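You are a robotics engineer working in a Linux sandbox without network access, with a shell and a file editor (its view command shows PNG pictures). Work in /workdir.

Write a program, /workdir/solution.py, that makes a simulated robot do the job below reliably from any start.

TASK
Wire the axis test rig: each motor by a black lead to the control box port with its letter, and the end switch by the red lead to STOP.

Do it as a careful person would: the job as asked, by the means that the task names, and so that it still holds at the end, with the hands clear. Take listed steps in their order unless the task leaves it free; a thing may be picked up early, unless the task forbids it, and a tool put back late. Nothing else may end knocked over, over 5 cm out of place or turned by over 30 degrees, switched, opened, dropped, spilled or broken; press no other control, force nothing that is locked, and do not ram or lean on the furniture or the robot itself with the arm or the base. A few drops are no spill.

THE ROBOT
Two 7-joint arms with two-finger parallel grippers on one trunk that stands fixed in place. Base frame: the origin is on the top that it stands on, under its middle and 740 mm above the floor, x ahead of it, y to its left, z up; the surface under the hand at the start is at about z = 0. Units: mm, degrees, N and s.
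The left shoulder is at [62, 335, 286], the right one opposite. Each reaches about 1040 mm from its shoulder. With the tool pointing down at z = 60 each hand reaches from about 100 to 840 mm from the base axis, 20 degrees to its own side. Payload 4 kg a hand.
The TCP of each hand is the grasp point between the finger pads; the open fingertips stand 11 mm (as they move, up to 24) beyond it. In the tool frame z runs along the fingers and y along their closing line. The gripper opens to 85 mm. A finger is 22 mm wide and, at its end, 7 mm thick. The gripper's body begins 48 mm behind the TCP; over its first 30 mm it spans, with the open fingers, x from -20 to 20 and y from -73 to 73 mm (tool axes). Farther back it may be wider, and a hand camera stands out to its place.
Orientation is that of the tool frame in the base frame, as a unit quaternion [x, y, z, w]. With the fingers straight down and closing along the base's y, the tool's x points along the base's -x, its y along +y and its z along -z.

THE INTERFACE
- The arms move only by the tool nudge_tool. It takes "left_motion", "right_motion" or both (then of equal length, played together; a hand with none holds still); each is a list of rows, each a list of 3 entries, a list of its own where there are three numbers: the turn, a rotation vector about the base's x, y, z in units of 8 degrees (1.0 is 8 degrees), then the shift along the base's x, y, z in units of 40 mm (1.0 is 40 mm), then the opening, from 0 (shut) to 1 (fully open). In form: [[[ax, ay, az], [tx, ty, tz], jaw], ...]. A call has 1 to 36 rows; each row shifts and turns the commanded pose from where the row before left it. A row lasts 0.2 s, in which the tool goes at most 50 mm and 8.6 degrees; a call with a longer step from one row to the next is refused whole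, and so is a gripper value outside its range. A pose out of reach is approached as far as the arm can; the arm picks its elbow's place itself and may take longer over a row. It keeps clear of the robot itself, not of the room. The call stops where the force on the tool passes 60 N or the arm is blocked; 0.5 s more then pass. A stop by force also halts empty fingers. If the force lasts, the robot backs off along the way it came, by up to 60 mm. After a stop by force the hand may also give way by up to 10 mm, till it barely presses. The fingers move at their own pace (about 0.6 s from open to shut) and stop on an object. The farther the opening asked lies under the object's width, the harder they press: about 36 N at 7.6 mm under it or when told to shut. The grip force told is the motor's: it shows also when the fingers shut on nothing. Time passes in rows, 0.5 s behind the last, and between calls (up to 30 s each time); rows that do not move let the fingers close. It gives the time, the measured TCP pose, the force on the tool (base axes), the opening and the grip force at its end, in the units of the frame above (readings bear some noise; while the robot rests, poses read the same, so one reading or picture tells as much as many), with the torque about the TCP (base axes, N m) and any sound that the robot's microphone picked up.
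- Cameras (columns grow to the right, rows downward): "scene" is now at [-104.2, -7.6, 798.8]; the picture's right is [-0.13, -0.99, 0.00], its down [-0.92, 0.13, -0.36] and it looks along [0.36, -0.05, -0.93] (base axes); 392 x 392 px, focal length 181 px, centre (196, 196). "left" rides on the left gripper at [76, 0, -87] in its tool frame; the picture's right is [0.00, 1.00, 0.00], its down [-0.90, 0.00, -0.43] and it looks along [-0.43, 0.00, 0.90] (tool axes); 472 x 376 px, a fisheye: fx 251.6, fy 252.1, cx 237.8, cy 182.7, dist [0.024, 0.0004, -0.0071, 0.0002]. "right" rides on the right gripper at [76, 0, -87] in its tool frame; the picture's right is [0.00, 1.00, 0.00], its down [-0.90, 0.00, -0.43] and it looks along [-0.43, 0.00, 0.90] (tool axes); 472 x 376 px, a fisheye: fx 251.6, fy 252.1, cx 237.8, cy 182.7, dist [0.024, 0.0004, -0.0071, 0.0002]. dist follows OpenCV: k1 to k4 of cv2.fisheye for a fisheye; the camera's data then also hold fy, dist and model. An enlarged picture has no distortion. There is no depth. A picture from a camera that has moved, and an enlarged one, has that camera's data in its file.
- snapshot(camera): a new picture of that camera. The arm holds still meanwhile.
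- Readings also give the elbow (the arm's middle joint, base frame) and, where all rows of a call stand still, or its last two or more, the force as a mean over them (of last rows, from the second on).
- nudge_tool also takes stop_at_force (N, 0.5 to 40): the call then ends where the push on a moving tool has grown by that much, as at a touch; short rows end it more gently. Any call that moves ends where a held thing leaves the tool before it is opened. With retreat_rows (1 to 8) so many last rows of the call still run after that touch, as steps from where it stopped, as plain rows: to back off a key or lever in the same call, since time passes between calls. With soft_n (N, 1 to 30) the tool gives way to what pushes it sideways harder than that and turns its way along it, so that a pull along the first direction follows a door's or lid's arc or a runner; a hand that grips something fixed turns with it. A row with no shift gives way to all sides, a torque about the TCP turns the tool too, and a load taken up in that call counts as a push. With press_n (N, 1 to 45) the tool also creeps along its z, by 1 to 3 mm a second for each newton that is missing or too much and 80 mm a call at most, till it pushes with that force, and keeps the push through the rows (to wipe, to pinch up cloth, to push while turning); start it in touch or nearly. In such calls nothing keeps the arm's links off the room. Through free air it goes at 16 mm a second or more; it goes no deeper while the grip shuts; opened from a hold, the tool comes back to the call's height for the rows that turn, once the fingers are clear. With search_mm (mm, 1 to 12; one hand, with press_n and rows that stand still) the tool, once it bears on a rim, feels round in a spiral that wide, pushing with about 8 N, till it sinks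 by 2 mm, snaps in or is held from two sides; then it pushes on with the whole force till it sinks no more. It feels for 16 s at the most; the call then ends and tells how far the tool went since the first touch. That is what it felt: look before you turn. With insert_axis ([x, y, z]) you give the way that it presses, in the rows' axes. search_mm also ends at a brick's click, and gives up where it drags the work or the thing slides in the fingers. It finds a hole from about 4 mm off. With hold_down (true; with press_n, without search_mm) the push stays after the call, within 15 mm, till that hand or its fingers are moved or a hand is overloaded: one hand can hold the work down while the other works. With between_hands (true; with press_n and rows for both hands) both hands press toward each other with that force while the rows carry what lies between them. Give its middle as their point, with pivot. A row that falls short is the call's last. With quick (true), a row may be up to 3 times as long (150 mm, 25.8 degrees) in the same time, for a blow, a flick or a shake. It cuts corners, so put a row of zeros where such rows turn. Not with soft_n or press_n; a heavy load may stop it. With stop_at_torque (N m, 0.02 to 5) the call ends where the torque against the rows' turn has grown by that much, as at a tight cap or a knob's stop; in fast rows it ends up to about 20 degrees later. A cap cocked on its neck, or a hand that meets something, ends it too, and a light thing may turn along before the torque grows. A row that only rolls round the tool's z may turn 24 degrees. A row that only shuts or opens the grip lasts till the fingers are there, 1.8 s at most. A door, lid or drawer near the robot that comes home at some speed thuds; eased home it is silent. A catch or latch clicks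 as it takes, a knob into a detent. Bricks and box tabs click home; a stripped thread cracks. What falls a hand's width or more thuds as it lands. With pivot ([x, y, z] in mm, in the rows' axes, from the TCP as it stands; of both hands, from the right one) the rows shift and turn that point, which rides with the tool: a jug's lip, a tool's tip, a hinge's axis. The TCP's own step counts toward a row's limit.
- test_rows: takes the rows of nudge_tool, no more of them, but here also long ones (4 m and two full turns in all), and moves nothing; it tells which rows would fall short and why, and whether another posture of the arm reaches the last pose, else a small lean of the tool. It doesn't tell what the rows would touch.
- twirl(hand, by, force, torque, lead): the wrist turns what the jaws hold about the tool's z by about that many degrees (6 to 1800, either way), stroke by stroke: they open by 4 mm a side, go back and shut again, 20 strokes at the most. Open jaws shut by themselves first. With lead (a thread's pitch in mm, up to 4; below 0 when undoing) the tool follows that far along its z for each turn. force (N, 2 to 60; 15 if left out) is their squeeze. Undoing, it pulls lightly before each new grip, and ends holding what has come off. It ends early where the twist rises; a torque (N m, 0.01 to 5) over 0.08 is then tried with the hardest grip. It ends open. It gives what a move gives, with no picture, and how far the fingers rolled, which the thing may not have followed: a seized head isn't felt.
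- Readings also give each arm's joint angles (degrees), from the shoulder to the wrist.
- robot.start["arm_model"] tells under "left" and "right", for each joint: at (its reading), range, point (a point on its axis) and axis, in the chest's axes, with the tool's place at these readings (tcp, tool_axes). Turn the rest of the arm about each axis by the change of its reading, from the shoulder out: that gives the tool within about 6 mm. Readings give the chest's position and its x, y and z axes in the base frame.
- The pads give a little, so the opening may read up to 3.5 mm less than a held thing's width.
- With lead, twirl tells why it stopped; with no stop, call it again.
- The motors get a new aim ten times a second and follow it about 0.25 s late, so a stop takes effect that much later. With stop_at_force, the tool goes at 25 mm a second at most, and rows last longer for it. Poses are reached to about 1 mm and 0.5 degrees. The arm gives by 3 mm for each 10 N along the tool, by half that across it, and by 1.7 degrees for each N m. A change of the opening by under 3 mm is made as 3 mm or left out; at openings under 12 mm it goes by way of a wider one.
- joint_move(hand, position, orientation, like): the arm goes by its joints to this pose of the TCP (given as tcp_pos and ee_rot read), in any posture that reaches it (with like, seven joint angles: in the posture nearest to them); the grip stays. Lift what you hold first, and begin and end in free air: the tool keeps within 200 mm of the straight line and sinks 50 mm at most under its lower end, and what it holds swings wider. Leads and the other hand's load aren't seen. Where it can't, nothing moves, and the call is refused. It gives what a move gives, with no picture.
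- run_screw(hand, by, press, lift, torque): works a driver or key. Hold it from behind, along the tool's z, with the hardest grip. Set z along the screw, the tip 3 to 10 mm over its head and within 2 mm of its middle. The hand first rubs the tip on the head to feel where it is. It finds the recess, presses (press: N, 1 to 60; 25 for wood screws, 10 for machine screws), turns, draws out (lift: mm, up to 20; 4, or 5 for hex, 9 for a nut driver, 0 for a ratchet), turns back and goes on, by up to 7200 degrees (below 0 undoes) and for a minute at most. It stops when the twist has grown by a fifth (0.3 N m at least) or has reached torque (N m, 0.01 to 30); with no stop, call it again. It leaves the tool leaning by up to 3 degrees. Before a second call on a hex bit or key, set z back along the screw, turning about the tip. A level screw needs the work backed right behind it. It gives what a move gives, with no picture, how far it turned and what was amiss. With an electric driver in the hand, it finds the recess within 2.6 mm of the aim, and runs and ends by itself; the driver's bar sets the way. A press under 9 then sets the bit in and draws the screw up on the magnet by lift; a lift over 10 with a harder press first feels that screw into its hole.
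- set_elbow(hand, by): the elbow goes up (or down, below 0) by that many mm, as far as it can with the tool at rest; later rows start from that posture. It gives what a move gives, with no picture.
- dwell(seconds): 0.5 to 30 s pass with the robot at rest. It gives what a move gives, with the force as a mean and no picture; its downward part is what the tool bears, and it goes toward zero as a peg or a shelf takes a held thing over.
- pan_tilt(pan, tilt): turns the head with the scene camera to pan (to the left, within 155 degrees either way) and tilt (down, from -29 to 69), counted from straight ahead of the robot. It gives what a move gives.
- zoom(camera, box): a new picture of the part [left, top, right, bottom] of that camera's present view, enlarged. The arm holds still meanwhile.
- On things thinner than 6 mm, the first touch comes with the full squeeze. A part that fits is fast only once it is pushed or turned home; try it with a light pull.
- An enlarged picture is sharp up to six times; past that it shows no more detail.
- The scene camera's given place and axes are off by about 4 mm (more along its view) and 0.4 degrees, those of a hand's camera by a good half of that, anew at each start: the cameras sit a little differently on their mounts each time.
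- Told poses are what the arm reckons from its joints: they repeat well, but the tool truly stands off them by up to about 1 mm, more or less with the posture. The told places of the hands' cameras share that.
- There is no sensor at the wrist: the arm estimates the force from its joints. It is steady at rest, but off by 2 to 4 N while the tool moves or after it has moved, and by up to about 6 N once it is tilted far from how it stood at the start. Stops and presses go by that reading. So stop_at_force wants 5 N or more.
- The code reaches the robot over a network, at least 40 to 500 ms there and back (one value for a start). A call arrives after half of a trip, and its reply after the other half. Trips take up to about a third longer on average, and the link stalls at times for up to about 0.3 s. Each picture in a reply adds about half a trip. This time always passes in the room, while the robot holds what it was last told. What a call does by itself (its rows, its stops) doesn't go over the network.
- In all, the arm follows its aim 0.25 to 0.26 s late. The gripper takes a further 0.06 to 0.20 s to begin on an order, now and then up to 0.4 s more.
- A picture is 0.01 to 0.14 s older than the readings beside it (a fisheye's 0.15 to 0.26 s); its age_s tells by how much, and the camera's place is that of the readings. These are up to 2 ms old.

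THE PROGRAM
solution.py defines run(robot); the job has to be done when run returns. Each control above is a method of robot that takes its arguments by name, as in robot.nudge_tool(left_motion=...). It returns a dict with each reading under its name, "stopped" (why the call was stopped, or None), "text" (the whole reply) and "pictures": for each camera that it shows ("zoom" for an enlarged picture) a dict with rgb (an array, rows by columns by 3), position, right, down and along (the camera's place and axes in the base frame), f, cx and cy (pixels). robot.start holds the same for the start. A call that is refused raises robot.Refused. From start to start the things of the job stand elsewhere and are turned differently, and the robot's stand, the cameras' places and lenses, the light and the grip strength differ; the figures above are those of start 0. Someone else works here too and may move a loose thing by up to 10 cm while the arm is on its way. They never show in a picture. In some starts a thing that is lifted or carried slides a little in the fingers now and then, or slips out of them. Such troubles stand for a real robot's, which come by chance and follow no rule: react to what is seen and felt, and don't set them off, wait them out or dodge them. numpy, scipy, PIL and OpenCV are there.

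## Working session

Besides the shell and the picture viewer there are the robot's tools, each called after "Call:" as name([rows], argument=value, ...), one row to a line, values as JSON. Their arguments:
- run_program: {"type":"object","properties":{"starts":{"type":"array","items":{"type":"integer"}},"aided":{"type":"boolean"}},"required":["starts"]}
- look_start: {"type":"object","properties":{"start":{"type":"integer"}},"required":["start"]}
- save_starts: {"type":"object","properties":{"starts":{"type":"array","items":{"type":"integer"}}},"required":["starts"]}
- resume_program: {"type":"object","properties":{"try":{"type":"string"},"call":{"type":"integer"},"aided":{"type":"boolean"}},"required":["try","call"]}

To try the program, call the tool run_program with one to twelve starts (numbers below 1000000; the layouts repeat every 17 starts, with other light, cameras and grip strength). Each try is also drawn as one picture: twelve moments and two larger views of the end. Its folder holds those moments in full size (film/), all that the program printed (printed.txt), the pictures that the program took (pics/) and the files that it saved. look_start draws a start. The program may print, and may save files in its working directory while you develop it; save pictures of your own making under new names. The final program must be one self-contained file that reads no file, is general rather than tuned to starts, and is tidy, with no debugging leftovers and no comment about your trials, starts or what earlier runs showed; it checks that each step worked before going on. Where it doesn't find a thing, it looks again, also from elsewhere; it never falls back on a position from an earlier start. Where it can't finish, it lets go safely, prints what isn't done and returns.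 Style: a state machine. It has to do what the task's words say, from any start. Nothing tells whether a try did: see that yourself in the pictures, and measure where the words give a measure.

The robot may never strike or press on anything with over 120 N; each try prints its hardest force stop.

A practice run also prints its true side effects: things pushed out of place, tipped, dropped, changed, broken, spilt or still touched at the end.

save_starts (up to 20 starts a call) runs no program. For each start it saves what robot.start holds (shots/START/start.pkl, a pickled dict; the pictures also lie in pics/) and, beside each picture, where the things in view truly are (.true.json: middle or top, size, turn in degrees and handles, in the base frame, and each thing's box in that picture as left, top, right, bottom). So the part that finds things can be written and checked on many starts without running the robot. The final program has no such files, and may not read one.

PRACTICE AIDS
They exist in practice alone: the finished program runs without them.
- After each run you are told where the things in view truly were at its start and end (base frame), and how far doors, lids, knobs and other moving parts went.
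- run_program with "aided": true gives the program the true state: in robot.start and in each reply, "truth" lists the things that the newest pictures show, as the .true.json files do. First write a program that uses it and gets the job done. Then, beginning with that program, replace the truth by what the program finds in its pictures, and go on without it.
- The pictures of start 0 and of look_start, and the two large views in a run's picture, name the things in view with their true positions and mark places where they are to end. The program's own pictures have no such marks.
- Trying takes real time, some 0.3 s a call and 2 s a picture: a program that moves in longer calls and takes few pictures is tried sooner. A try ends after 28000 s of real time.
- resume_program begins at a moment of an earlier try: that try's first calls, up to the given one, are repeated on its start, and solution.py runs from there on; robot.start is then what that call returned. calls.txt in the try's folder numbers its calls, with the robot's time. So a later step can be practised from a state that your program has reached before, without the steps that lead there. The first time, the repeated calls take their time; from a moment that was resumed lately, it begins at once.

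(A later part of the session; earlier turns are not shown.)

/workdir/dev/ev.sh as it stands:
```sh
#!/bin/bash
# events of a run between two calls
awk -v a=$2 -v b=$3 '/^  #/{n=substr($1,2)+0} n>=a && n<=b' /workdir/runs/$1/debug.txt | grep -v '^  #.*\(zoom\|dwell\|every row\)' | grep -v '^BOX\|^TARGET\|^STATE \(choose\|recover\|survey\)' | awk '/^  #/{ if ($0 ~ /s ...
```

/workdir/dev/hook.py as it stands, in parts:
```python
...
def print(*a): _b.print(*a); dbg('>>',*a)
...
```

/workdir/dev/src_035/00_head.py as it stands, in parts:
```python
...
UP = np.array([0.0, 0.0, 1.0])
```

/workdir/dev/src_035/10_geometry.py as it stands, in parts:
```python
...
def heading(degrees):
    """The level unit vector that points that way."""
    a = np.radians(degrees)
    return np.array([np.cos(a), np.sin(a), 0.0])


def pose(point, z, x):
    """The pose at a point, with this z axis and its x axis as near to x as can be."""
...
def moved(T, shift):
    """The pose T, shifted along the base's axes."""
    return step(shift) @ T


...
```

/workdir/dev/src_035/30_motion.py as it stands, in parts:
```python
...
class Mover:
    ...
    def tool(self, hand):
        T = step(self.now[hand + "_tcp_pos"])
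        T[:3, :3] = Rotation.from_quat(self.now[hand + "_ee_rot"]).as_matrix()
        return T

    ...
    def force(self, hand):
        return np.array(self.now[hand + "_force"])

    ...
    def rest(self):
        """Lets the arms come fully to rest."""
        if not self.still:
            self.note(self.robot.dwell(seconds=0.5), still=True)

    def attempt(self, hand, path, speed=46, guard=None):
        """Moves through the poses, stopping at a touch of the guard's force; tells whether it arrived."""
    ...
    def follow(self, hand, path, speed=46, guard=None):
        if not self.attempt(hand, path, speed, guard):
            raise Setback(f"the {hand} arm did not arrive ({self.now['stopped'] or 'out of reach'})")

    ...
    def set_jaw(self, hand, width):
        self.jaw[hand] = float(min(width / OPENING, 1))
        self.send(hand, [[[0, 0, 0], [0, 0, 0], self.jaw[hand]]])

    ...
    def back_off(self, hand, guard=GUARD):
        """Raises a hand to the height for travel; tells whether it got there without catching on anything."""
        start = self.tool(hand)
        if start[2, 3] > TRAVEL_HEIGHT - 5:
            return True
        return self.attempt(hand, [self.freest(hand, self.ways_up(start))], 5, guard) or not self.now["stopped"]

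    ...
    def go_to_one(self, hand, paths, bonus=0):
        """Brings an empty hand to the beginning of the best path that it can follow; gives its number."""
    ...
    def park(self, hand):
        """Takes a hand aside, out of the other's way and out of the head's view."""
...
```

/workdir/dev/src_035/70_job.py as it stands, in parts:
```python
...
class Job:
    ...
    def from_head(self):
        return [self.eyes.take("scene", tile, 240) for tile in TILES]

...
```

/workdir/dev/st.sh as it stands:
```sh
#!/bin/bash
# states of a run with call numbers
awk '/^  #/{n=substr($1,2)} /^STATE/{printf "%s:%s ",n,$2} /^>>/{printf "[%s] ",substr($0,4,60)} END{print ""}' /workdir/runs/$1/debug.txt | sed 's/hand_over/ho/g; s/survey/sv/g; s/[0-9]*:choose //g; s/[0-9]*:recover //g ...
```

```bash
cd /workdir; cat dev/probe.sh dev/build.sh; cat dev/p_job.py; sed -n 1,20p src/50_rig.py; sed -n 60,192p src/50_rig.py
```

```text
#!/bin/bash
# probe.sh run file : build a solution for resume_program that runs the given snippet with job ready
cd /workdir
python - "$1" "$2" <<'P'
import pickle,sys,glob
start=pickle.load(open(f'runs/{sys.argv[1]}/log.pkl','rb')); start=start[0] if isinstance(start,tuple) else start
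lens={c:{k:(v if k!='rgb' else None) for k,v in p.items() if k in('position','right','down','along','f','cx','cy','model','dist','rgb')} for c,p in start['pictures'].items()}
lens={c:{k:(list(map(float,v)) if hasattr(v,'__len__') and not isinstance(v,str) else v) for k,v in p.items()} for c,p in lens.items()}
src=''.join(open(f).read() for f in sorted(glob.glob('src/*.py')))
src+=f'''
_ARM={start['arm_model']!r}
_LENS={lens!r}
def run(robot):
    robot.start['arm_model']=_ARM
    for c in _LENS: _LENS[c]['rgb']=np.zeros((392,392,3) if c=='scene' else (376,472,3))
    robot.start['pictures']=_LENS
    job=Job(robot); mover=job.mover; eyes=job.eyes
    for h in HANDS: mover.jaw[h]=min(1,mover.width(h)/85) if mover.now[h+'_gripper_force']<10 else 0
    probe(job,mover,eyes)
'''+open(sys.argv[2]).read()+open('dev/hook.py').read()
open('solution.py','w').write(src)
P
#!/bin/bash
cd /workdir; cat src/*.py dev/hook.py > solution.py; python -c "import solution" && rm -f debug.txt
def probe(job,mover,eyes):
    d=_pickle.load(open('/workdir/dev/state.pkl','rb'))
    eyes.fixes.update(d['fixes']); rig=Rig(d['pose'],3); S=[Socket(*s) for s in d['sockets']]
    rig.ports,rig.parts=S[:4],S[4:]; P=[]
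    for v in d['bare']:
        p=Picture.__new__(Picture); vars(p).update(v); p.fixes=eyes.fixes; P.append(p)
    rig.bare=P,rig.pose; job.rig=rig; job.pairs=[(S[a],S[b]) for a,b in d['pairs']]
    mover.things=[rig.body]
    job.pairs=[p for p in job.pairs if p[0].colour=='white']
    real=job.find_rig
    def first():
        job.find_rig=real; return job.survey
    job.find_rig=first
    job.run()

# ---------------------------------------------------------------- the rig
# In the rig's frame x runs along the row of ports and y points from the motors to the control box.

RIG_HALF = np.array([150.0, 95.0, 34.0])
PORTS = np.array([[x, 67.0, 56.0] for x in (-90, -30, 30, 90)])
PART_ROW = {"white": np.array([0, -19.0, 68.0]), "red": np.array([0, -29.0, 50.0])}
PORT_LETTER, PART_LETTER = (39.0, 56.0), (-83.5, 12.0)  # y and z of the letters
SLOT = {"white": (6.6, 13.6), "red": (6.6, 10.6)}
FINE = 1 / 3  # mm in a cell of a close view


@dataclass(eq=False)
class Socket:
    colour: str
    spot: np.ndarray
    filled: bool = False


def find_box(pictures):
def miss(picture, socket, pixel, rig_pose):
    """By how many mm a slot that was seen at a pixel is off its place."""
    point = apply(rig_pose, socket.spot)
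    return (picture.project(point) - pixel) * norm(point - picture.eye) / picture.f


def letter_shape(picture, T, bright):
    """The letter at pose T, cut out and brought to one size."""
    points = grid(T, 11, 11, FINE)
    if not picture.sees(points[::6, ::6]).all():
        return None
    grey = picture.sample(points).mean(-1)
    low, high = np.percentile(grey[15:-15, 15:-15], (4, 96))
    ink = ramp(grey, low, high) if bright else 1 - ramp(grey, low, high)
    labels, count = ndimage.label(ink > 0.62)
    rim = np.r_[labels[0], labels[-1], labels[:, 0], labels[:, -1]]
    sizes = np.where(np.isin(np.arange(count + 1), np.r_[0, rim]), 0, np.bincount(labels.ravel()))
    cut = ndimage.find_objects(labels)[sizes.argmax() - 1] if sizes.max() * FINE ** 2 > 20 else None
    if cut is None or min(ink[cut].shape) * FINE < 7:
        return None
    shape = cv2.GaussianBlur(cv2.resize(ink[cut], (24, 24)), (0, 0), 1)
    return unit((shape - shape.mean()).ravel())


class Rig:
    """Where the rig and its sockets are."""

    def __init__(self, T, red_port):
        self.pose = self.glimpse = T  # as measured, and as the head saw it then
        self.ports = [Socket("red" if k == red_port else "white", spot.copy()) for k, spot in enumerate(PORTS)]
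        self.parts = []
        self.bare = None  # pictures of it without leads, and its pose in them

    @property
    def body(self):
        return self.pose @ step((0, 0, RIG_HALF[2])), RIG_HALF

    @property
    def solids(self):
        """Boxes round the board, the control box, the motors, the switch and the seated plugs."""
        boxes = [((0, 0, 6), (150, 95, 6)), ((0, 56, 28), (123, 30, 28))]
        boxes += [((x, -31, z / 2), (23, 25, z / 2)) for x, _, z in (socket.spot for socket in self.parts)]
        boxes += [(socket.spot + 15 * UP, (7, 9, 15)) for socket in self.ports + self.parts if socket.filled]
        return [(self.pose @ step(middle), np.array(half)) for middle, half in boxes]

    def at(self, socket):
        return self.pose @ step(socket.spot)

    def sightings(self, pictures, reach):
        found = [(picture, socket, find_slot(picture, self.at(socket), socket.colour, reach))
                 for picture in pictures for socket in self.ports + self.parts if not socket.filled]
        return [sighting for sighting in found if sighting[2] is not None]

    def find_parts(self, pictures):
        """Finds the sockets of the three motors and the switch along their rows."""
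        self.parts = []
        for colour, count in (("white", 3), ("red", 1)):
            row = self.pose @ step(PART_ROW[colour])
            scores = np.sort([slot_scores(picture, row, colour, (140, 6))[0] for picture in pictures], axis=0)
            spots = grid(step(PART_ROW[colour]), 140, 6, FINE)
            cells = peaks(scores[len(pictures) // 2:].mean(0), 30 / FINE, 0.7)[:count]
            self.parts += [Socket(colour, spots[cell]) for cell in cells]
        return len(self.parts) == len(self.ports)

    def calibrate(self, pictures, fixes, reach):
        """Fits the rig's pose, its sockets and the cameras' mounts to the slots in many pictures."""
        seen = self.sightings(pictures, reach)
        if len(seen) < (8 if fixes else 3):
            return False
        start, spots = self.pose, np.reshape([socket.spot for socket in self.parts], (-1, 3))
        # For each camera: the error of its mount, and that of the arm which carries it.
        errors = [[4, 4, 6] + [0.4] * 3 + [0.01] * 6 if camera == "scene" else
                  [2.5] * 3 + [0.25] * 3 + [0.8] * 3 + [0.15] * 3 for camera in fixes]
        spread = np.r_[30, 30, 3, 10, np.ravel(errors), [3] * spots.size]

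        def misses(scaled):
            rig, cameras, shifts = np.split(scaled * spread, [4, 4 + np.size(errors)])
            self.pose = start @ step(rig[:3], (0, 0, rig[3]))
            for socket, spot in zip(self.parts, spots + shifts.reshape(-1, 3)):
                socket.spot = spot
            poses = {}
            for camera, (mount, arm) in zip(fixes, cameras.reshape(-1, 2, 2, 3)):
                fixes[camera], poses[camera] = step(*mount), self.pose @ step(*arm)
            off = [miss(*sighting, poses.get(sighting[0].camera, self.pose)) for sighting in seen]
            return np.r_[np.ravel(off) / 0.4, scaled]

        best = optimize.least_squares(misses, np.zeros(len(spread)), loss="soft_l1", ftol=1e-4).x
        return np.median(np.abs(misses(best))) < 2

    def emptied(self, pictures, count):
        """The sockets that were filled and now show their slots; if they are fewer than count, also
        those whose plugs show least."""
        def shows(socket):
            T = self.at(socket) @ pose(0.5 * UP, -UP, heading(0))
            return np.mean([fit_plug([picture], socket.colour, T, (1, 1, 0.5, 1, 1, 1), 2.5).score
                            for picture in pictures]) - 0.15 * (socket.colour == "red")

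        filled = [socket for socket in self.ports + self.parts if socket.filled]
        found = [socket for socket in filled
                 if any(find_slot(picture, self.at(socket), socket.colour, 3) is not None for picture in pictures)]
        if len(found) < count:
            found += sorted((socket for socket in filled if socket not in found), key=shows)[:count - len(found)]
        return found

    def stands_at(self, T):
        return any(norm((T - known)[:2, 3]) < 9 and norm(turn_between(T, known)) < 3.5
                   for known in (self.pose, self.glimpse))

    def find_again(self, T, pictures):
        """Measures the pose anew: from the old one if the open slots still show there, else from a glimpse."""
        before, count = self.pose, len(self.sightings(pictures, 12))
        self.pose = self.glimpse = T
        if count >= max(3, 0.8 * len(self.sightings(pictures, 12))):
            self.pose = before
        self.calibrate(pictures, {}, 12)

    def pairs(self, pictures):
        """Each port with the socket that its letter or colour names: the motors by their span, then the switch."""
        def shapes(socket, place, bright):
            T = self.pose @ step((socket.spot[0], *place))
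            found = (letter_shape(picture, T, bright) for picture in pictures)
            return [shape for shape in found if shape is not None]

        ports, motors = ([s for s in row if s.colour == "white"] for row in (self.ports, self.parts))
        letters = [shapes(s, PORT_LETTER, True) for s in ports], [shapes(s, PART_LETTER, False) for s in motors]
        if not all(letters[0] + letters[1]):
            return []
        alike = np.array([[np.median(np.inner(a, b)) for b in letters[1]] for a in letters[0]])
        order = alike.argmax(1)
        if len(set(order)) < len(motors) or alike.max(1).min() < 0.7:
            return []
        found = sorted(zip(ports, (motors[k] for k in order)), key=lambda pair: norm(pair[0].spot - pair[1].spot))
        return found + [tuple(s for s in self.ports + self.parts if s.colour == "red")]
```

```bash
cd /workdir; cat src/40_camera.py src/67_stray.py; sed -n 1,52p src/55_plug.py
```

```text
# ---------------------------------------------------------------- pictures

CAMERA_IN_TOOL = pose((75.7, 0, -87.1), (-0.43, 0, 0.903), (0, 1, 0))


def camera_pose(camera, data, mover):
    """A hand's camera is placed by its tool, so that the two always agree."""
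    if camera in HANDS:
        return mover.tool(camera) @ CAMERA_IN_TOOL
    return pose(data["position"], data["along"], data["right"])


class Picture:
    """An undistorted picture with its camera's pose (x right, y down, z along)."""

    def __init__(self, camera, data, fixes, mover):
        self.camera, self.fixes = camera, fixes
        self.rgb = data["rgb"].astype(np.float32)
        self.told = camera_pose(camera, data, mover)
        self.f, self.middle = data["f"], np.array([data["cx"], data["cy"]]) - 0.5
        self.balls = np.concatenate([mover.balls(hand)[0] for hand in HANDS])
        self.fingers = [box for hand in HANDS for box in finger_boxes(mover.tool(hand), mover.width(hand))]

    @property
    def pose(self):
        return self.told @ self.fixes[self.camera]

    @property
    def eye(self):
        return self.pose[:3, 3]

    def project(self, points, T=None):
        T = self.pose if T is None else T
        local = (np.asarray(points, float) - T[:3, 3]) @ T[:3, :3]
        return self.f * local[..., :2] / np.maximum(local[..., 2:], 1) + self.middle

    def ray(self, pixel):
        return unit(self.pose[:3, :3] @ np.r_[(np.asarray(pixel) - self.middle) / self.f, 1])

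    def sees(self, points, margin=2, boxes=()):
        """Which points are within the frame, and neither behind a finger nor behind one of the boxes."""
        uv = self.project(points)
        seen = ((uv >= margin) & (uv < np.array(self.rgb.shape[1::-1]) - 1 - margin)).all(-1)
        for T, half in [*self.fingers, *boxes]:
            seen &= ~hidden_by(T, half, self.eye, points)
        return seen

    def sample(self, points, image=None):
        """The picture's values at a grid of points."""
        uv = self.project(points).astype(np.float32)
        return cv2.remap(self.rgb if image is None else image, uv, None, cv2.INTER_LINEAR,
                         borderMode=cv2.BORDER_REPLICATE)


def hidden_by(T, half, eye, points):
    """Which points lie behind a box, seen from the eye."""
    origin = (eye - T[:3, 3]) @ T[:3, :3]
    ray = (np.asarray(points) - eye) @ T[:3, :3]
    ray = np.where(np.abs(ray) < 1e-9, 1e-9, ray)
    a, b = (-half - origin) / ray, (half - origin) / ray
    enter = np.maximum.reduce(list(np.moveaxis(np.minimum(a, b), -1, 0)))
    leave = np.minimum.reduce(list(np.moveaxis(np.maximum(a, b), -1, 0)))
    return (enter < leave) & (enter < 1) & (leave > 0)


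def finger_reach(width):
    """How far the fingertips stand beyond the TCP at this opening."""
    return 23.6 - 12.6 * (max(width, 0) / OPENING) ** 2.6


def finger_boxes(tool, width):
    """Boxes round the fingers and the links behind them."""
    tip = finger_reach(width)
    return [(tool @ step((0, side * (width / 2 + y), tip - z)), np.array(half))
            for side in (-1, 1)
            for y, z, half in ((3.5, 19, (11, 3.5, 19)), (9, 24, (8, 6, 17)), (14, 62, (20, 17, 24)))]


def grid(T, half_x, half_y, pitch):
    """Points on the x-y plane of pose T: columns along x, rows along y."""
    x, y = np.meshgrid(np.arange(-half_x, half_x + pitch / 2, pitch), np.arange(-half_y, half_y + pitch / 2, pitch))
    return apply(T, np.stack([x, y, 0 * x], -1))


class Eyes:
    """Takes enlarged pictures, and holds what has been learnt about the cameras' mounts."""

    def __init__(self, robot, mover):
        self.robot, self.mover = robot, mover
        self.lenses = dict(robot.start["pictures"])
        self.fixes = {camera: np.eye(4) for camera in self.lenses}

    def pixels(self, camera, points):
        """Where points are in a camera's plain picture."""
        lens = self.lenses[camera]
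        local = apply(inv(camera_pose(camera, lens, self.mover) @ self.fixes[camera]), points)
        off = np.maximum(norm(local[:, :2], axis=1), 1e-6)
        angle = np.arctan2(off, local[:, 2])
        if lens.get("model") == "fisheye":
            radius = angle * np.polyval([*lens["dist"][::-1], 1], angle ** 2)
        else:
            radius = np.tan(np.minimum(angle, 1.4))
        return lens["f"] * (radius / off)[:, None] * local[:, :2] + [lens["cx"], lens["cy"]]

    def take(self, camera, middle, radius):
        """An enlarged picture of what is within that radius of a point."""
        self.mover.rest()
        size = np.array(self.lenses[camera]["rgb"].shape[1::-1])
        uv = self.pixels(camera, np.array([middle + radius * heading(a) for a in range(0, 360, 30)]))
        half = np.clip(np.ptp(uv, axis=0).max() / 2, size.max() / 12, size.min() / 2)
        centre = np.clip((uv.min(0) + uv.max(0)) / 2, half, size - half)
        box = np.clip(np.r_[centre - half, centre + half], 0, np.r_[size, size])
        reply = self.robot.zoom(camera=camera, box=box.tolist())
        return Picture(camera, reply["pictures"]["zoom"], self.fixes, self.mover)


def view_pose(target, distance, yaw, lean, aside=0):
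    """A tool pose whose camera has the target in clear view.

    With lean 0 the fingers point down; with more, they swing away under the camera."""
    T = pose((0, 0, 0), -UP, heading(yaw)) @ step(turn=(aside, 0, 0)) @ step(turn=(0, lean, 0))
    return moved(T, target - apply(T, CAMERA_IN_TOOL[:3, 3] + distance * unit((-0.25, 0, 1))))



# ---------------------------------------------------------------- stray plugs
# A plug may come to rest on the rig, or stand on its tip. It is then found as a lump of its colour in space.
# Where the fingers can't get at it, it is drawn out by its cord.

CELL = 3.0
STRIDE = 6.0  # between the points of a traced cord
ASLANT = pose(29 * UP, heading(0) - 1.3 * UP, UP)  # a tool pose in which a stray plug is laid down
UPRIGHT = pose(50 * UP, -UP, heading(0))  # and one in which a cord is let go


class Hull:
    """What pictures from all round agree on."""

    def __init__(self, pictures, middle, colour):
        self.views = [(picture.eye, TopView([picture], middle, (330, 330), 1.5)) for picture in pictures]
        for _, view in self.views:
            whole = cv2.morphologyEx(view.marks[colour], cv2.MORPH_CLOSE, disc(8 / view.pitch))
            view.marks["lump"] = cv2.morphologyEx(whole, cv2.MORPH_OPEN, disc(6 / view.pitch))

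    def share(self, mark, spots):
        """For each spot, the share of the pictures that have this mark there."""
        total, count = np.zeros((2,) + spots.shape[:-1], np.float32)
        for eye, view in self.views:
            level = eye + (spots - eye) * (view.points[0, 0, 2] - eye[2]) / (spots - eye)[..., 2:]
            seen = view.at(np.float32(view.seen), level)
            total += seen * view.at(view.marks[mark], level)
            count += seen
        return total / (count + 1)

    def plug_at(self, colour, middle, lump):
        """The plug in a lump: it has its colour on body and tongue, and a black boot."""
        shifts = np.array(list(itertools.product((-3, 0, 3), (-3, 0, 3), range(-18, 7, 4))))
        middles = middle + shifts[middle[2] + shifts[:, 2] > 3]
        axes = unit([heading(yaw) - dip * UP for yaw in range(0, 360, 15) for dip in (-0.5, 0, 0.5, 1.2, 3)])
        line = middles[:, None, None] + axes[:, None] * np.array([-8, -3, 3, 8, 13, -14, -18, 23])[:, None]
        body = self.share(colour, line) @ (1, 1, 1, 1, 1, -1, -1, -1) / 5
        boot = self.share("black", line[:, :, 5:7]).mean(-1)
        k, j = np.unravel_index((body + 0.4 * boot).argmax(), body.shape)
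        T = pose(middles[k], axes[j], UP) @ step((0, 0, BODY / 2))
        return Plug(colour, T, lump / 2 + (body + boot)[k, j] / 4)


    def trace(self, mark, root):
        """The course of a cord that rises from a point, as far as it shows clearly."""
        turns = [0 * UP] + [angle * heading(a) for angle in (17, 36) for a in range(0, 360, 40)]
        bends = Rotation.from_rotvec(turns, degrees=True).as_matrix()
        courses, frames, worth = root[None, None], np.eye(3)[None], np.zeros(1)
        for _ in range(int(CORD / STRIDE) - 3):
            turned = frames[:, None] @ bends
            ahead = courses[:, None, -1] + STRIDE * turned[..., 2]
            from_itself = norm(ahead[:, :, None] - courses[:, None, :-3], axis=-1).min(-1, initial=99)
            gain = self.share(mark, ahead) * ramp(from_itself, 4, 9) + 0.7 * bends[:, 2, 2] - 9 * (ahead[..., 2] < 0)
            worth = (worth[:, None] + gain).ravel()
            order = np.argsort(-worth)
            cells = np.c_[ahead.reshape(-1, 3) / CELL, 2 * turned[..., 2].reshape(-1, 3)].round()[order]
            kept = order[np.sort(np.unique(cells, axis=0, return_index=True)[1])[:600]]
            parent, bend = np.divmod(kept, len(bends))
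            courses = np.concatenate([courses[parent], ahead[parent, bend, None]], 1)
            frames, worth = turned[parent, bend], worth[kept]
        clear = ndimage.uniform_filter(self.share(mark, courses[0]), 5) > 0.6
        return courses[0][np.logical_and.accumulate(clear)]


def find_strays(pictures, table, colour, near):
    """The lumps of a plug's colour round a point that the bare rig did not have, as plugs."""
    rig = table.rig
    local = np.moveaxis(np.mgrid[-240:240:CELL, -240:240:CELL, 6:96:CELL], 0, -1)
    local += apply(inv(rig.pose), near) * [1, 1, 0]
    spots = apply(rig.pose, local)
    bare, stood = rig.bare
    known = Hull(bare, apply(stood, local.mean((0, 1, 2))), colour).share("lump", apply(stood, local))
    hull = Hull(pictures, spots.mean((0, 1, 2)), colour)
    new, known = (ndimage.uniform_filter(share, 3) for share in (hull.share("lump", spots), known))
    floor = spots[:, :, :1] * [1, 1, 0]
    by_rig = box_distance(*rig.body, floor) < 40
    new -= ndimage.maximum_filter(known, 3) * by_rig
    new -= ndimage.uniform_filter(np.maximum(new, 0), (17, 17, 1))
    new *= by_rig | (table.gap(floor) > 10) & (norm((floor - near)[..., :2], axis=-1) < 240) & (spots[..., 2] < 45)
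    for socket in rig.ports + rig.parts:
        new[box_distance(rig.at(socket), (14, 16, 60), spots) < 0] *= not socket.filled
    return [hull.plug_at(colour, spots[cell][new[cell].argmax()], new[cell].max())
            for cell in peaks(new.max(2), 20 / CELL, 0.3)[:6]]


def cord_holds(pictures, colour, near):
    """Pieces of the far half of the cord that leaves a seated plug, as if they were plugs, and how far along."""
    course = Hull(pictures, near * [1, 1, 0.5], colour).trace(CORD_COLOUR[colour], near - 10 * UP)
    return [(Plug(colour, pose(course[k], course[k + 1] - course[k - 1], UP + 0.01) @ step((0, 0, BODY / 2))),
             k * STRIDE) for k in range(int(150 / STRIDE), len(course) - 1, 3)]


def grabs(plug, rig, depth):
    """Tool poses that come down on a plug to that depth under its middle, each with its worth and opening."""
    cube = np.array(list(itertools.product((-1, 0, 1), repeat=3)))
    options = []
    for yaw, lean, aside in itertools.product(range(0, 360, 15), (0, -22, 22), (0, -6, 6)):
        T = pose(plug.middle, -UP, heading(yaw)) @ step(turn=(0, lean, 0)) @ step((aside, 0, depth - FINGERTIP))
        T = T @ step((0, 0, min(0, apply(T, [(-10, 0, FINGERTIP), (10, 0, FINGERTIP)])[:, 2].min() - 1)))
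        end_on = abs(T[:3, 1] @ plug.pose[:3, 2])
        opening = 30 + 22 * end_on
        fingers = np.concatenate([apply(box, half * cube) for box, half in finger_boxes(T, opening)])
        gap = min(box_distance(*solid, fingers).min() for solid in rig.solids)
        options.append((min(gap, 2) / 3 - 1.5 * end_on - abs(lean) / 100 - abs(aside) / 30, T, opening))
    return options

# ---------------------------------------------------------------- plugs
# A plug's frame lies in the front face of its body; z points to the tip and y along the wide side.

BODY, TONGUE, BOOT = 20.0, 8.0, 9.0  # lengths
CORD = 320.0  # its length
THICK = 11.0
WIDE = {"white": 16.0, "red": 13.0}
CORD_COLOUR = {"white": "black", "red": "red"}


@dataclass(eq=False)
class Plug:
    colour: str
    pose: np.ndarray
    score: float = 0.0

    @property
    def middle(self):
        return apply(self.pose, (0, 0, -BODY / 2))

    def lies_like(self, other):
        return norm(self.middle - other.middle) < 9 and abs(self.pose[:3, 2] @ other.pose[:3, 2]) > 0.85


def find_plugs(view, colour, least=0.35):
    """The plugs in a view of the table, the surest first: patches of their shape with a boot and a cord."""
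    cells = int(24 / view.pitch)
    x, y = np.meshgrid(*[np.arange(-cells, cells + 1) * view.pitch] * 2)
    solid = cv2.morphologyEx(view.marks[colour], cv2.MORPH_OPEN, disc(6.5 / view.pitch))
    best, yaws = np.zeros((2,) + view.seen.shape, np.float32)
    for yaw in range(0, 360, 10):
        c, s, _ = heading(yaw)
        along, across = x * c + y * s - BODY / 2, np.abs(y * c - x * s)
        inside = (along > 1 - BODY) & (along < TONGUE - 2) & (across < np.where(along < 0, 5.5, 3))
        around = (along > -BODY - 7) & (along < TONGUE + 6) & (across < 15) & (
            (across > 11) | (along > TONGUE + 3) | (along < -BODY - 3))
        boot = (along > -BODY - BOOT) & (along < -BODY - 3) & (across < 2.5)
        score = cv2.filter2D((solid + view.marks[colour]) / 2, -1, inside / inside.sum() - around / around.sum())
        score *= 0.4 + 0.6 * cv2.filter2D(view.marks["black"], -1, boot / boot.sum())
        yaws[score > best] = yaw
        best = np.maximum(best, score)
    cord = cv2.dilate(view.marks[CORD_COLOUR[colour]], disc(3 / view.pitch))
    fan = np.array([[0, np.sin(a), -np.cos(a)] for a in np.radians(np.arange(-60, 61, 10))])
    trails = fan[:, None] * np.arange(3, 25, 2)[:, None] - [0, 0, BODY + BOOT]
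    found = []
    for cell in peaks(best, 13 / view.pitch, least):
        T = pose(view.points[cell], heading(yaws[cell]), UP) @ step((0, 0, BODY / 2))
        found.append(Plug(colour, T, best[cell] * (0.5 + 0.5 * view.at(cord, apply(T, trails)).mean(1).max())))
    return sorted(found, key=lambda plug: -plug.score)
```

```bash
cd /workdir; cat > dev/p_push.py <<'E'
def probe(job,mover,eyes):
    c=np.array([345,-158,0.]); ex,ey=heading(119),heading(209)
    h='left'; mover.park('right'); mover.set_jaw(h,0)
    p0=c+ey*112+50*UP
    paths=np.array([[pose(p0+150*UP,-UP,heading(a)),pose(p0,-UP,heading(a)),pose(p0-70*ey,-UP,heading(a))] for a in (29,209)])
    k=mover.go_to_one(h,paths); mover.follow(h,[paths[k,1]],10,9)
    for guard,speed in ((5,5),(6,5),(7,5),(7,25),(8,5),(9,5),(12,5)):
        mover.rest(); f0=mover.force(h); a=mover.tool(h)
        mover.attempt(h,[moved(a,-ey*45)],speed,guard)
        print(guard,speed,'went',((mover.tool(h)-paths[k,1])[:3,3]@-ey).round(1),(mover.force(h)-f0).round(1),bool(mover.now['stopped']))
        mover.attempt(h,[moved(mover.tool(h),ey*20)],10)
    mover.rest(); f0=mover.force(h)
    for i in range(4):
        mover.attempt(h,[moved(mover.tool(h),-ey*10)],3); print('free push',((mover.tool(h)-paths[k,1])[:3,3]@-ey).round(1),((mover.force(h)-f0)@ey).round(1))
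    mover.attempt(h,[moved(mover.tool(h),ey*20)],10); mover.back_off(h); mover.park(h); job.from_head()
E
dev/probe.sh 036_start128 dev/p_push.py
```

```text
(no output)
```

Call:
resume_program(try="036_start128", call=1)

```text
start 128: the program ran to its end; ended at 80 s after 48 calls; force stops 0; side effects: none; picture: runs/037_start128/film.png
truly, at the start (base frame, mm): black motor lead middle [96.0, -166.0, 12.0]; motor plug middle [78.0, -221.0, 6.0], turned 74.0 degrees; motor plug middle [39.0, -212.0, 6.0], turned 169.0 degrees; black motor lead middle [-27.0, -183.0, 16.0]; black motor lead middle [309.0, 166.0, 15.0]; motor plug middle [228.0, 121.0, 6.0], turned 151.0 degrees; motor plug middle [211.0, 157.0, 6.0], turned 122.0 degrees; red switch lead middle [165.0, -211.0, 17.0]; switch plug middle [162.0, -260.0, 6.0], turned -14.0 degrees; switch plug middle [122.0, -254.0, 6.0], turned -145.0 degrees; axis test rig middle [345.0, -158.0, 34.0], turned 119.0 degrees; yellow towel middle [253.0, -606.0, 19.0], its own corners [[196.0, -553.0, 1.0], [156.0, -627.0, 1.0], [375.0, -639.0, 1.0], [322.0, -476.0, 1.0]], 27% lying open
truly, at the end (base frame, mm): black motor lead middle [96.0, -166.0, 12.0]; motor plug middle [78.0, -221.0, 6.0], turned 74.0 degrees; motor plug middle [39.0, -212.0, 6.0], turned 169.0 degrees; black motor lead middle [-27.0, -183.0, 16.0]; black motor lead middle [309.0, 166.0, 15.0]; motor plug middle [228.0, 121.0, 6.0], turned 151.0 degrees; motor plug middle [211.0, 157.0, 6.0], turned 122.0 degrees; red switch lead middle [165.0, -211.0, 17.0]; switch plug middle [162.0, -260.0, 6.0], turned -14.0 degrees; switch plug middle [122.0, -254.0, 6.0], turned -145.0 degrees; folded orange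 t-shirt middle [401.0, 613.0, 31.0], turned 91.0 degrees; folded orange t-shirt middle [395.0, 606.0, 10.0], turned 89.0 degrees; orange t-shirt middle [256.0, 393.0, 30.0], its own corners (two of the hem, then the upper outer ends) [[235.0, 316.0, 2.0], [284.0, 382.0, 5.0], [341.0, 381.0, 1.0], [166.0, 338.0, 1.0]], the middle of its top edge [280.0, 491.0, 9.0], 18% lying open; yellow towel middle [253.0, -606.0, 19.0], its own corners [[196.0, -553.0, 1.0], [156.0, -627.0, 1.0], [375.0, -639.0, 1.0], [322.0, -476.0, 1.0]], 27% lying open; blue fuse middle [272.0, -766.0, 16.0], turned 90.0 degrees; memory stick middle [232.0, -766.0, 28.0], turned 90.0 degrees
5 5 went 12.1 [-1.9 -0.5  0.1] True
6 5 went 12.2 [-3.9 -2.7  0.9] True
7 5 went 12.3 [-1.8 -2.  -0.6] True
7 25 went 12.3 [-3.1 -1.1  1. ] True
8 5 went 12.2 [-1.1 -1.9 -0.6] True
9 5 went 12.1 [-3.3 -2.6  0.3] True
12 5 went 12.6 [-2.1 -1.1 -1.5] True
free push 2.3 0.1
free push 12.6 1.9
free push 14.1 11.7
free push 21.9 11.6
cpu 0.3 calls 48 MB 112
```

```bash
cd /workdir; dev/st.sh 036_start136 | fold -w 4000; echo; for r in 036_start136 036_start128 036_start145 036_start137; do echo $r; grep -B1 "^>>.*did not arrive" runs/$r/debug.txt | grep -v '^--' | cut -c1-135 | grep -v "^>>"; done
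```

```text
:find_rig 52:sv 59:me 67:pu 80:pr 82:size_up 89:trail [trail: there is no place that the left arm can get to] 89:lay_down 100:sv 109:me 117:pu 127:pr 129:size_up 136:ho 157:carry 167:aim 170:in 177:rel 181:sv 191:me 199:pu 209:pr 211:ho 231:carry 233:aim 236:in 242:rel 246:sv 256:me 264:pu 274:pr 276:size_up 283:ho 302:carry 311:aim 314:in 322:rel 326:sv 336:me 344:pu 354:pr 356:ho 377:carry 379:aim 382:in 395:rel 400:sv 410:me 418:pu 428:pr 430:size_up 437:ho 458:carry 467:aim 470:in 476:rel 480:sv 490:me 498:pu 508:pr 510:ho 531:carry 533:aim 536:in 544:rel 548:sv 558:me 566:pu 576:pr 578:size_up 585:trail 587:pinch 600:pull 606:pinch 617:pull 626:pinch 637:pull 650:lay_down 659:sv 669:me 677:pu 687:pr 689:size_up 696:ho [ho: the plug slipped out of the fingers] 720:sv 727:me 736:pu 746:pr 748:size_up 755:trail 757:pinch 768:pull 776:pinch 787:pull 795:pinch 808:pull 816:pinch 827:pull 839:lay_down 850:sv 860:me 868:pu 878:pr 880:size_up 887:ho 908:carry 918:aim 921:in 927:rel 931:sv 941:me 949:pu 959:pr 961:ho [ho: the plug is not to be made out in the fingers] 972:lay_down [lay_down: the right arm did not arrive (stopped in row 15 (r] 975:lay_down [lay_down: the right arm did not arrive (stopped in row 2 (ri] 978:lay_down [lay_down: the right arm did not arrive (stopped in row 2 (ri] 989:sv 996:me 1004:pu [pu: the left arm did not arrive (stopped in row 1 (left] 1014:lay_down 1026:sv 1036:me 1044:pu 1054:pr 1056:ho [ho: the left arm did not arrive (out of reach)] 1075:lay_down 1088:sv 1098:me 1106:pu 1116:pr 1118:ho [ho: the plug has slid too far in the fingers] 1130:lay_down 1143:sv 1153:me 1161:pu 1171:pr 1173:ho 1194:carry 1196:aim 1199:sweep 1202:aim 1205:sweep 1208:aim 1211:in 1216:rel 1225:sv 1235:inspect [All leads are wired.] [cpu 290.3 calls 1270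 MB 367] 

036_start136
  #975 nudge r {'stop_at_force': 9} t2262.7 p[320.4, 94.5, 220.8] F[-0.3, -2.9, -1.1] w10.8 q[15, 39, -61, 91, 28, 60, 1] ['stopped in 
  #978 nudge r {'stop_at_force': 9} t2265.9 p[314.5, 103.6, 216.8] F[-0.7, -3.0, -1.7] w10.8 q[18, 39, -61, 91, 30, 60, 4] ['stopped in
  #981 nudge r {'stop_at_force': 9} t2269.0 p[310.7, 110.9, 211.2] F[-1.2, -3.1, -0.9] w10.8 q[20, 39, -60, 91, 33, 59, 6] ['stopped in
  #1014 nudge l {'stop_at_force': 9} t2321.3 p[325.6, 68.4, 34.2] F[0.9, -1.0, -0.2] w13.1 q[47, 37, 0, 116, 5, 31, -155] ['stopped in 
  #1064 nudge l {'stop_at_force': 9} t2431.1 p[297.5, -86.1, 236.5] F[-1.1, -1.1, -3.1] w37.6 q[23, 81, -66, 42, -2, 117, 107] ['left h
036_start128
  #832 nudge l {'stop_at_force': 9} t1889.3 p[409.7, -255.1, 242.5] F[1.9, -0.2, -2.6] w16.0 q[50, 48, -16, 47, 4, 74, 8] ['stopped in 
  #1474 nudge l {'stop_at_force': 9} t3521.8 p[286.9, -395.6, 185.1] F[0.2, -2.5, -1.6] w16.0 q[54, 47, -21, 79, -10, 15, 44] ['stopped
  #1477 nudge l {'stop_at_force': 9} t3525.2 p[285.8, -405.4, 183.9] F[-0.9, -0.1, -1.2] w16.0 q[55, 48, -22, 78, -11, 14, 41] ['stoppe
  #1480 nudge l {'stop_at_force': 9} t3533.0 p[281.6, -425.9, 100.3] F[1.3, -1.8, 1.1] w16.0 q[53, 59, -27, 79, -10, 2, 42] ['stopped i
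  #2144 nudge l {'stop_at_force': 9} t4967.3 p[262.9, -307.9, 171.2] F[1.8, -2.6, -3.0] w16.0 q[64, 48, -13, 60, 7, 61, -41] ['stopped 
  #2447 nudge l {'stop_at_force': 9} t5630.7 p[194.7, -443.2, 152.4] F[4.1, 1.3, -3.7] w10.8 q[70, 59, -11, 46, -8, 53, 46] ['stopped i
  #2449 nudge l {'stop_at_force': 6} t5633.2 p[197.7, -439.6, 164.7] F[2.4, 0.4, -2.6] w10.8 q[70, 58, -11, 44, -8, 55, 46] ['stopped i
  #2451 nudge l {'stop_at_force': 6} t5635.4 p[199.1, -436.5, 170.6] F[2.4, 1.1, -4.8] w10.8 q[70, 58, -11, 44, -7, 57, 45] ['stopped i
  #2453 nudge l {'stop_at_force': 6} t5637.7 p[200.4, -432.9, 175.4] F[1.2, 2.6, -4.4] w10.8 q[70, 58, -11, 43, -7, 59, 44] ['stopped i
036_start145
  #570 nudge r {'stop_at_force': 9} t1526.1 p[256.0, 173.8, 88.1] F[-0.1, -4.0, 2.6] w32.4 q[69, 37, -8, 102, 30, 28, 125] ['stopped in
036_start137
  #79 nudge l {'stop_at_force': 9} t153.5 p[361.4, 510.5, 52.6] F[2.7, -0.3, -2.1] w0.0 q[-20, 31, 12, 124, -11, 25, -152] ['stopped in
```

```bash
cd /workdir; grep "^  #1\(18[0-9]\|19[0-9]\|20[0-3]\) " runs/036_start145/debug.txt | cut -c1-170; dev/ev.sh 036_start145 1203 1440 160 | head -50; cat dev/t41.py
```

```text
  #1180 nudge r  t3262.5 p[326.2, -269.4, 87.7] F[3.2, 0.2, 5.1] w16.1 q[-3, 21, -25, 136, 32, 27, 69] 
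  #1181 nudge r  t3263.7 p[324.1, -270.2, 87.6] F[1.5, -0.9, -0.8] w16.1 q[-3, 21, -26, 136, 32, 27, 70] 
  #1182 nudge r {'stop_at_force': 9} t3267.8 p[328.5, -268.5, 125.1] F[2.3, -0.9, -1.4] w16.1 q[-9, 16, -32, 132, 23, 35, 79] 
  #1183 nudge r {'stop_at_force': 9} t3297.6 p[502.6, -55.1, 440.5] F[1.4, 0.4, -2.7] w16.1 q[0, 27, -39, 56, 0, 90, 60] 
  #1184 test right every row is in reach
  #1185 nudge r {'stop_at_force': 6} t3299.5 p[502.5, -55.4, 440.5] F[1.6, 0.3, -2.6] w16.1 q[0, 26, -39, 57, 0, 90, 60] 
  #1186 nudge r {'stop_at_force': 9} t3318.6 p[491.0, 89.1, 62.7] F[0.0, 2.5, -3.5] w16.1 q[-5, 63, -47, 101, -29, 11, 103] 
  #1187 nudge r {'stop_at_force': 7} t3320.6 p[489.6, 89.1, 39.7] F[0.3, 1.2, -1.5] w16.1 q[-4, 66, -47, 101, -28, 9, 104] 
  #1188 nudge r  t3322.0 p[489.7, 89.3, 39.0] F[0.6, 1.5, -1.5] w28.1 q[-4, 66, -47, 101, -28, 9, 104] 
  #1189 test right every row is in reach
  #1190 nudge r {'stop_at_force': 9} t3326.0 p[489.2, 45.1, 79.3] F[0.3, 1.3, -3.3] w28.1 q[-11, 60, -48, 104, -27, 14, 102] 
  #1191 test right every row is in reach
  #1192 nudge r {'stop_at_force': 6} t3334.8 p[489.4, 44.7, 255.9] F[-0.6, 0.6, -3.6] w28.1 q[-10, 37, -45, 97, -31, 37, 88] 
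  #1193 nudge r {'stop_at_force': 6} t3336.8 p[489.5, 44.6, 280.4] F[1.4, 1.9, -4.1] w28.1 q[-10, 34, -44, 95, -31, 40, 86] 
  #1194 test right every row is in reach
  #1195 nudge r  t3340.9 p[379.6, -500.8, 340.0] F[0.8, -0.6, -2.3] w28.1 q[-41, 8, -14, 92, 1, 80, 72] ['heard: thud']
  #1196 nudge r  t3342.6 p[379.7, -499.8, 340.2] F[1.0, -0.4, -2.4] w85.2 q[-41, 8, -14, 92, 2, 80, 71] 
  #1197 dwell r  t3344.1 p[379.8, -499.8, 340.2] F[1.0, -0.6, -2.4] w85.2 q[-41, 8, -14, 92, 2, 80, 71] 
  #1198 zoom scene
  #1199 zoom scene
  #1200 zoom scene
  #1201 zoom scene
  #1202 zoom scene
  #1203 zoom scene
PLUGS []
STATE search
PLUGS [([451.0, -131.0], 0.58)]
STATE find_none
>> find_none: no white plug is to be had
PLUGS []
STATE search
PLUGS [([450.0, -131.0], 0.5)]
STATE find_none
>> find_none: no white plug is to be had
PLUGS []
STATE search
PLUGS [([450.0, -131.0], 0.58), ([36.0, -20.0], 0.54)]
STATE find_none
>> find_none: no white plug is to be had
PLUGS []
STATE search
PLUGS []
STATE find_none
>> find_none: no white plug is to be had
PLUGS []
STATE search
PLUGS [([260.0, 546.0], 0.51), ([450.0, -130.0], 0.46)]
PICK left [260.5 545.5 5.5] 0.8335794620007273 True
STATE measure
FIT lying None
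>> measure: there is no plug where one was seen
PLUGS []
STATE search
PLUGS [([454.0, -131.0], 0.66)]
PICK left [ 454. -131. 5.5] -0.6942615743633378 False
STATE measure
FIT lying ((0.8571428571428571), ([ 0.2, -0.9, 0.3, 0.4, 0.3, 0.9, -0.9, -0. , 0.4, 439. , -129.3, 22. ]))
STATE pick_up
FIT again 0.7804878048780488 [0.1 0.1 0.7]
 #1427 nudge l {'stop_at_force': 9} t3788.8 p[452.2, -118.7, 42.4] F[1.6, 3.1, 2.7] w24.4 q[8, 66, -42, 80, -3, 42, 145] ['stopped in row 4 (left hand): the for
>> pick_up: the fingers came down on something
# t41.py run lo hi x y [half] : pictures between two calls round a point
exec(open('/workdir/dev/data.py').read())
run,lo,hi=sys.argv[1],int(sys.argv[2]),int(sys.argv[3]); c=np.array([float(sys.argv[4]),float(sys.argv[5]),8]); half=float(sys.argv[6]) if len(sys.argv)>6 else 200
start,pics,fixes=load(run,lo,hi)
ims=[]
for p in pics:
    if not lo<=p.n<=hi: continue
    u=p.project(c)
    if not(0<u[0]<p.rgb.shape[1] and 0<u[1]<p.rgb.shape[0]): continue
    r=int(p.f*half/norm(c-p.eye))
    im=cv2.resize(cv2.getRectSubPix((np.sqrt(np.clip(p.rgb,0,255)/255)*255).astype(np.uint8),(2*r,2*r),tuple(map(float,u))),(400,400),interpolation=cv2.INTER_CUBIC)
    cv2.putText(im,f'{p.n} {p.camera}',(2,12),0,.45,(255,255,0),1); ims.append(im)
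print(len(ims)); ims=ims[:12]
save('/workdir/dev/a.png',tile(ims,4))
```

```bash
cd /workdir; python dev/t41.py 036_start145 1198 1290 445 -105 110
```

```text
9
```

View /workdir/dev/a.png

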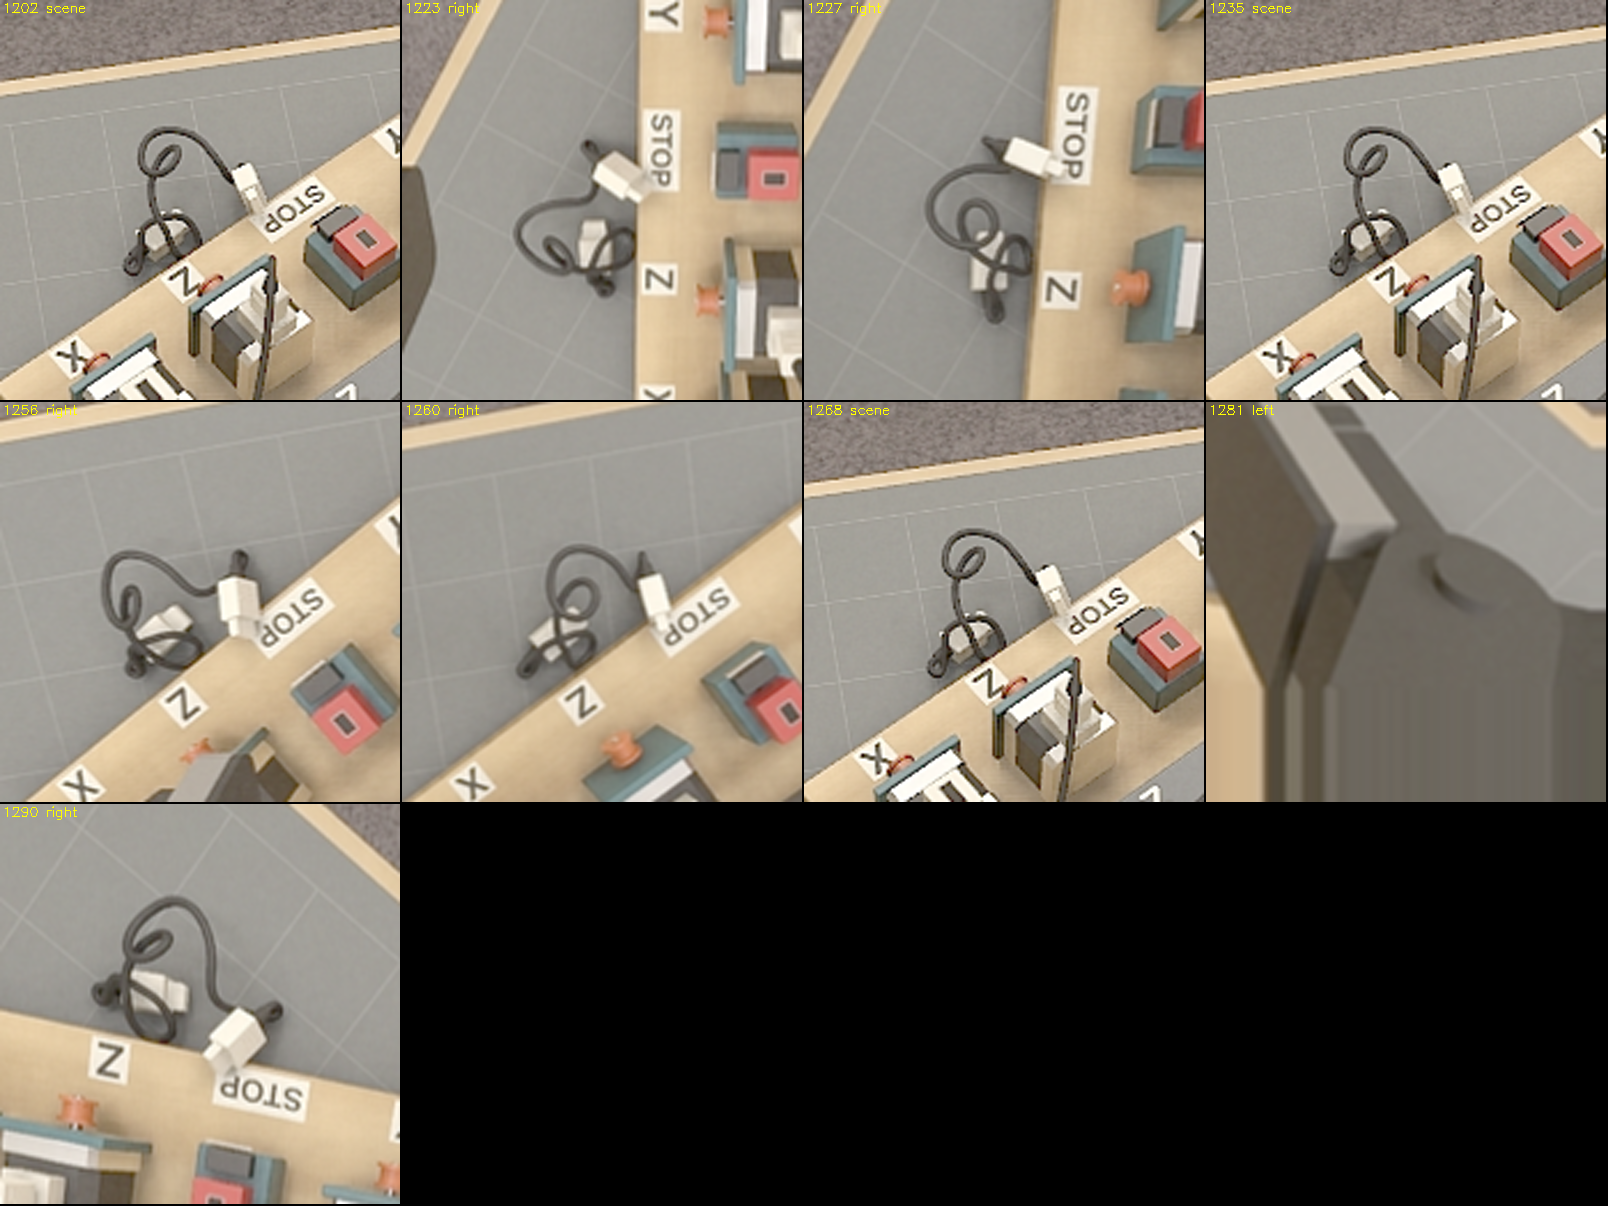

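```bash
cd /workdir; for r in runs/03[46]_*; do grep -h "^>>" $r/debug.txt | sed 's/left\|right/X/g; s/(stopped in row [0-9]* (X hand): \(.\{22\}\).*/\1/; s/[0-9.]* mm/N/' | sort | uniq | grep -v "cpu\|wired" ; done | sort | uniq -c | sort -rn; grep -c "thud" runs/03[46]_*/debug.txt | grep -v ":0"; for r in 136 120 121 128 145; do grep -B3 "^>> trail" runs/036_start$r/debug.txt | grep "^  #" | tail -1 | cut -c1-120; done
```

```text
      8 >> insert: the plug does not go in
      5 >> trail: there is no place that the X arm can get to
      5 >> hand_over: the plug is not to be made out in the fingers
      4 >> pick_up: the fingers closed to N, not on the plug alone
      4 >> hand_over: the plug has slid too far in the fingers
      3 >> pick_up: the fingers came down on something
      3 >> pick_up: the X arm did not arrive the held thing X the t
      3 >> measure: there is no plug where one was seen
      3 >> measure: the plug's outline is unclear
      3 >> lay_down: the X arm did not arrive the force on the tool 
      3 >> fetch: the fingers missed the stray plug
      2 >> pinch: the X arm has no posture for this
      2 >> lay_down: there is no place that the X arm can get to
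      2 >> hand_over: the plug slipped out of the fingers
      2 >> hand_over: the fingers closed to N, not on the plug alone
      2 >> find_none: no white plug is to be had
      2 >> carry: the arm can't take the plug to the socket
      2 >> Not done: 3 plugs are not in their sockets.
      1 >> regrip: the plug does not go in
      1 >> pinch: the X arm did not arrive the force on the tool 
      1 >> pick_up: the plug has been moved
      1 >> pick_up: the arm can't get down to the plug
      1 >> pick_up: the X arm did not arrive the force on the tool 
      1 >> no way for the X arm: it found no way there; nothing moved
      1 >> measure: the plug lies awkwardly for this hand
      1 >> insert: the X arm did not arrive (out of reach)
      1 >> hand_over: the X arm did not arrive (out of reach)
      1 >> find_none: no red plug is to be had
      1 >> fetch: what the fingers have grabbed does not come up
      1 >> fetch: the fingers missed the stray lead
      1 >> fetch: the X arm has no posture for this
      1 >> carry: the X arm did not arrive the force on the tool 
      1 >> aim_plug: the plug is not to be made out in the fingers
      1 >> Not done: 5 plugs are not in their sockets.
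      1 >> Not done: 4 plugs are not in their sockets.
      1 >> Not done: 1 plugs are not in their sockets.
runs/034_start103/debug.txt:1
runs/034_start105/debug.txt:2
runs/036_start126/debug.txt:1
runs/036_start128/debug.txt:3
runs/036_start136/debug.txt:1
runs/036_start145/debug.txt:1
  #89 nudge l {'stop_at_force': 9} t184.4 p[280.4, 18.2, 417.9] F[0.1, 1.1, -4.9] w16.0 q[-16, 75, -150, 119, 70, 81, 14
  #232 nudge r {'stop_at_force': 9} t520.1 p[268.5, -6.4, 426.3] F[-2.2, -0.5, 0.3] w15.9 q[40, -6, -26, 96, 13, 69, 141
  #659 nudge l {'stop_at_force': 9} t1615.2 p[271.8, 6.1, 428.5] F[1.2, -0.4, -0.3] w12.9 q[47, -1, -18, 88, 10, 78, 145
  #91 nudge r {'stop_at_force': 9} t191.9 p[280.6, 139.4, 417.6] F[-1.4, -3.1, -0.5] w16.8 q[-3, 63, -124, 108, 79, 62, 
  #627 nudge l {'stop_at_force': 9} t1692.8 p[521.2, 19.4, 410.9] F[0.3, 4.0, 0.4] w16.1 q[-1, 27, -4, 93, -74, 78, -63]
```

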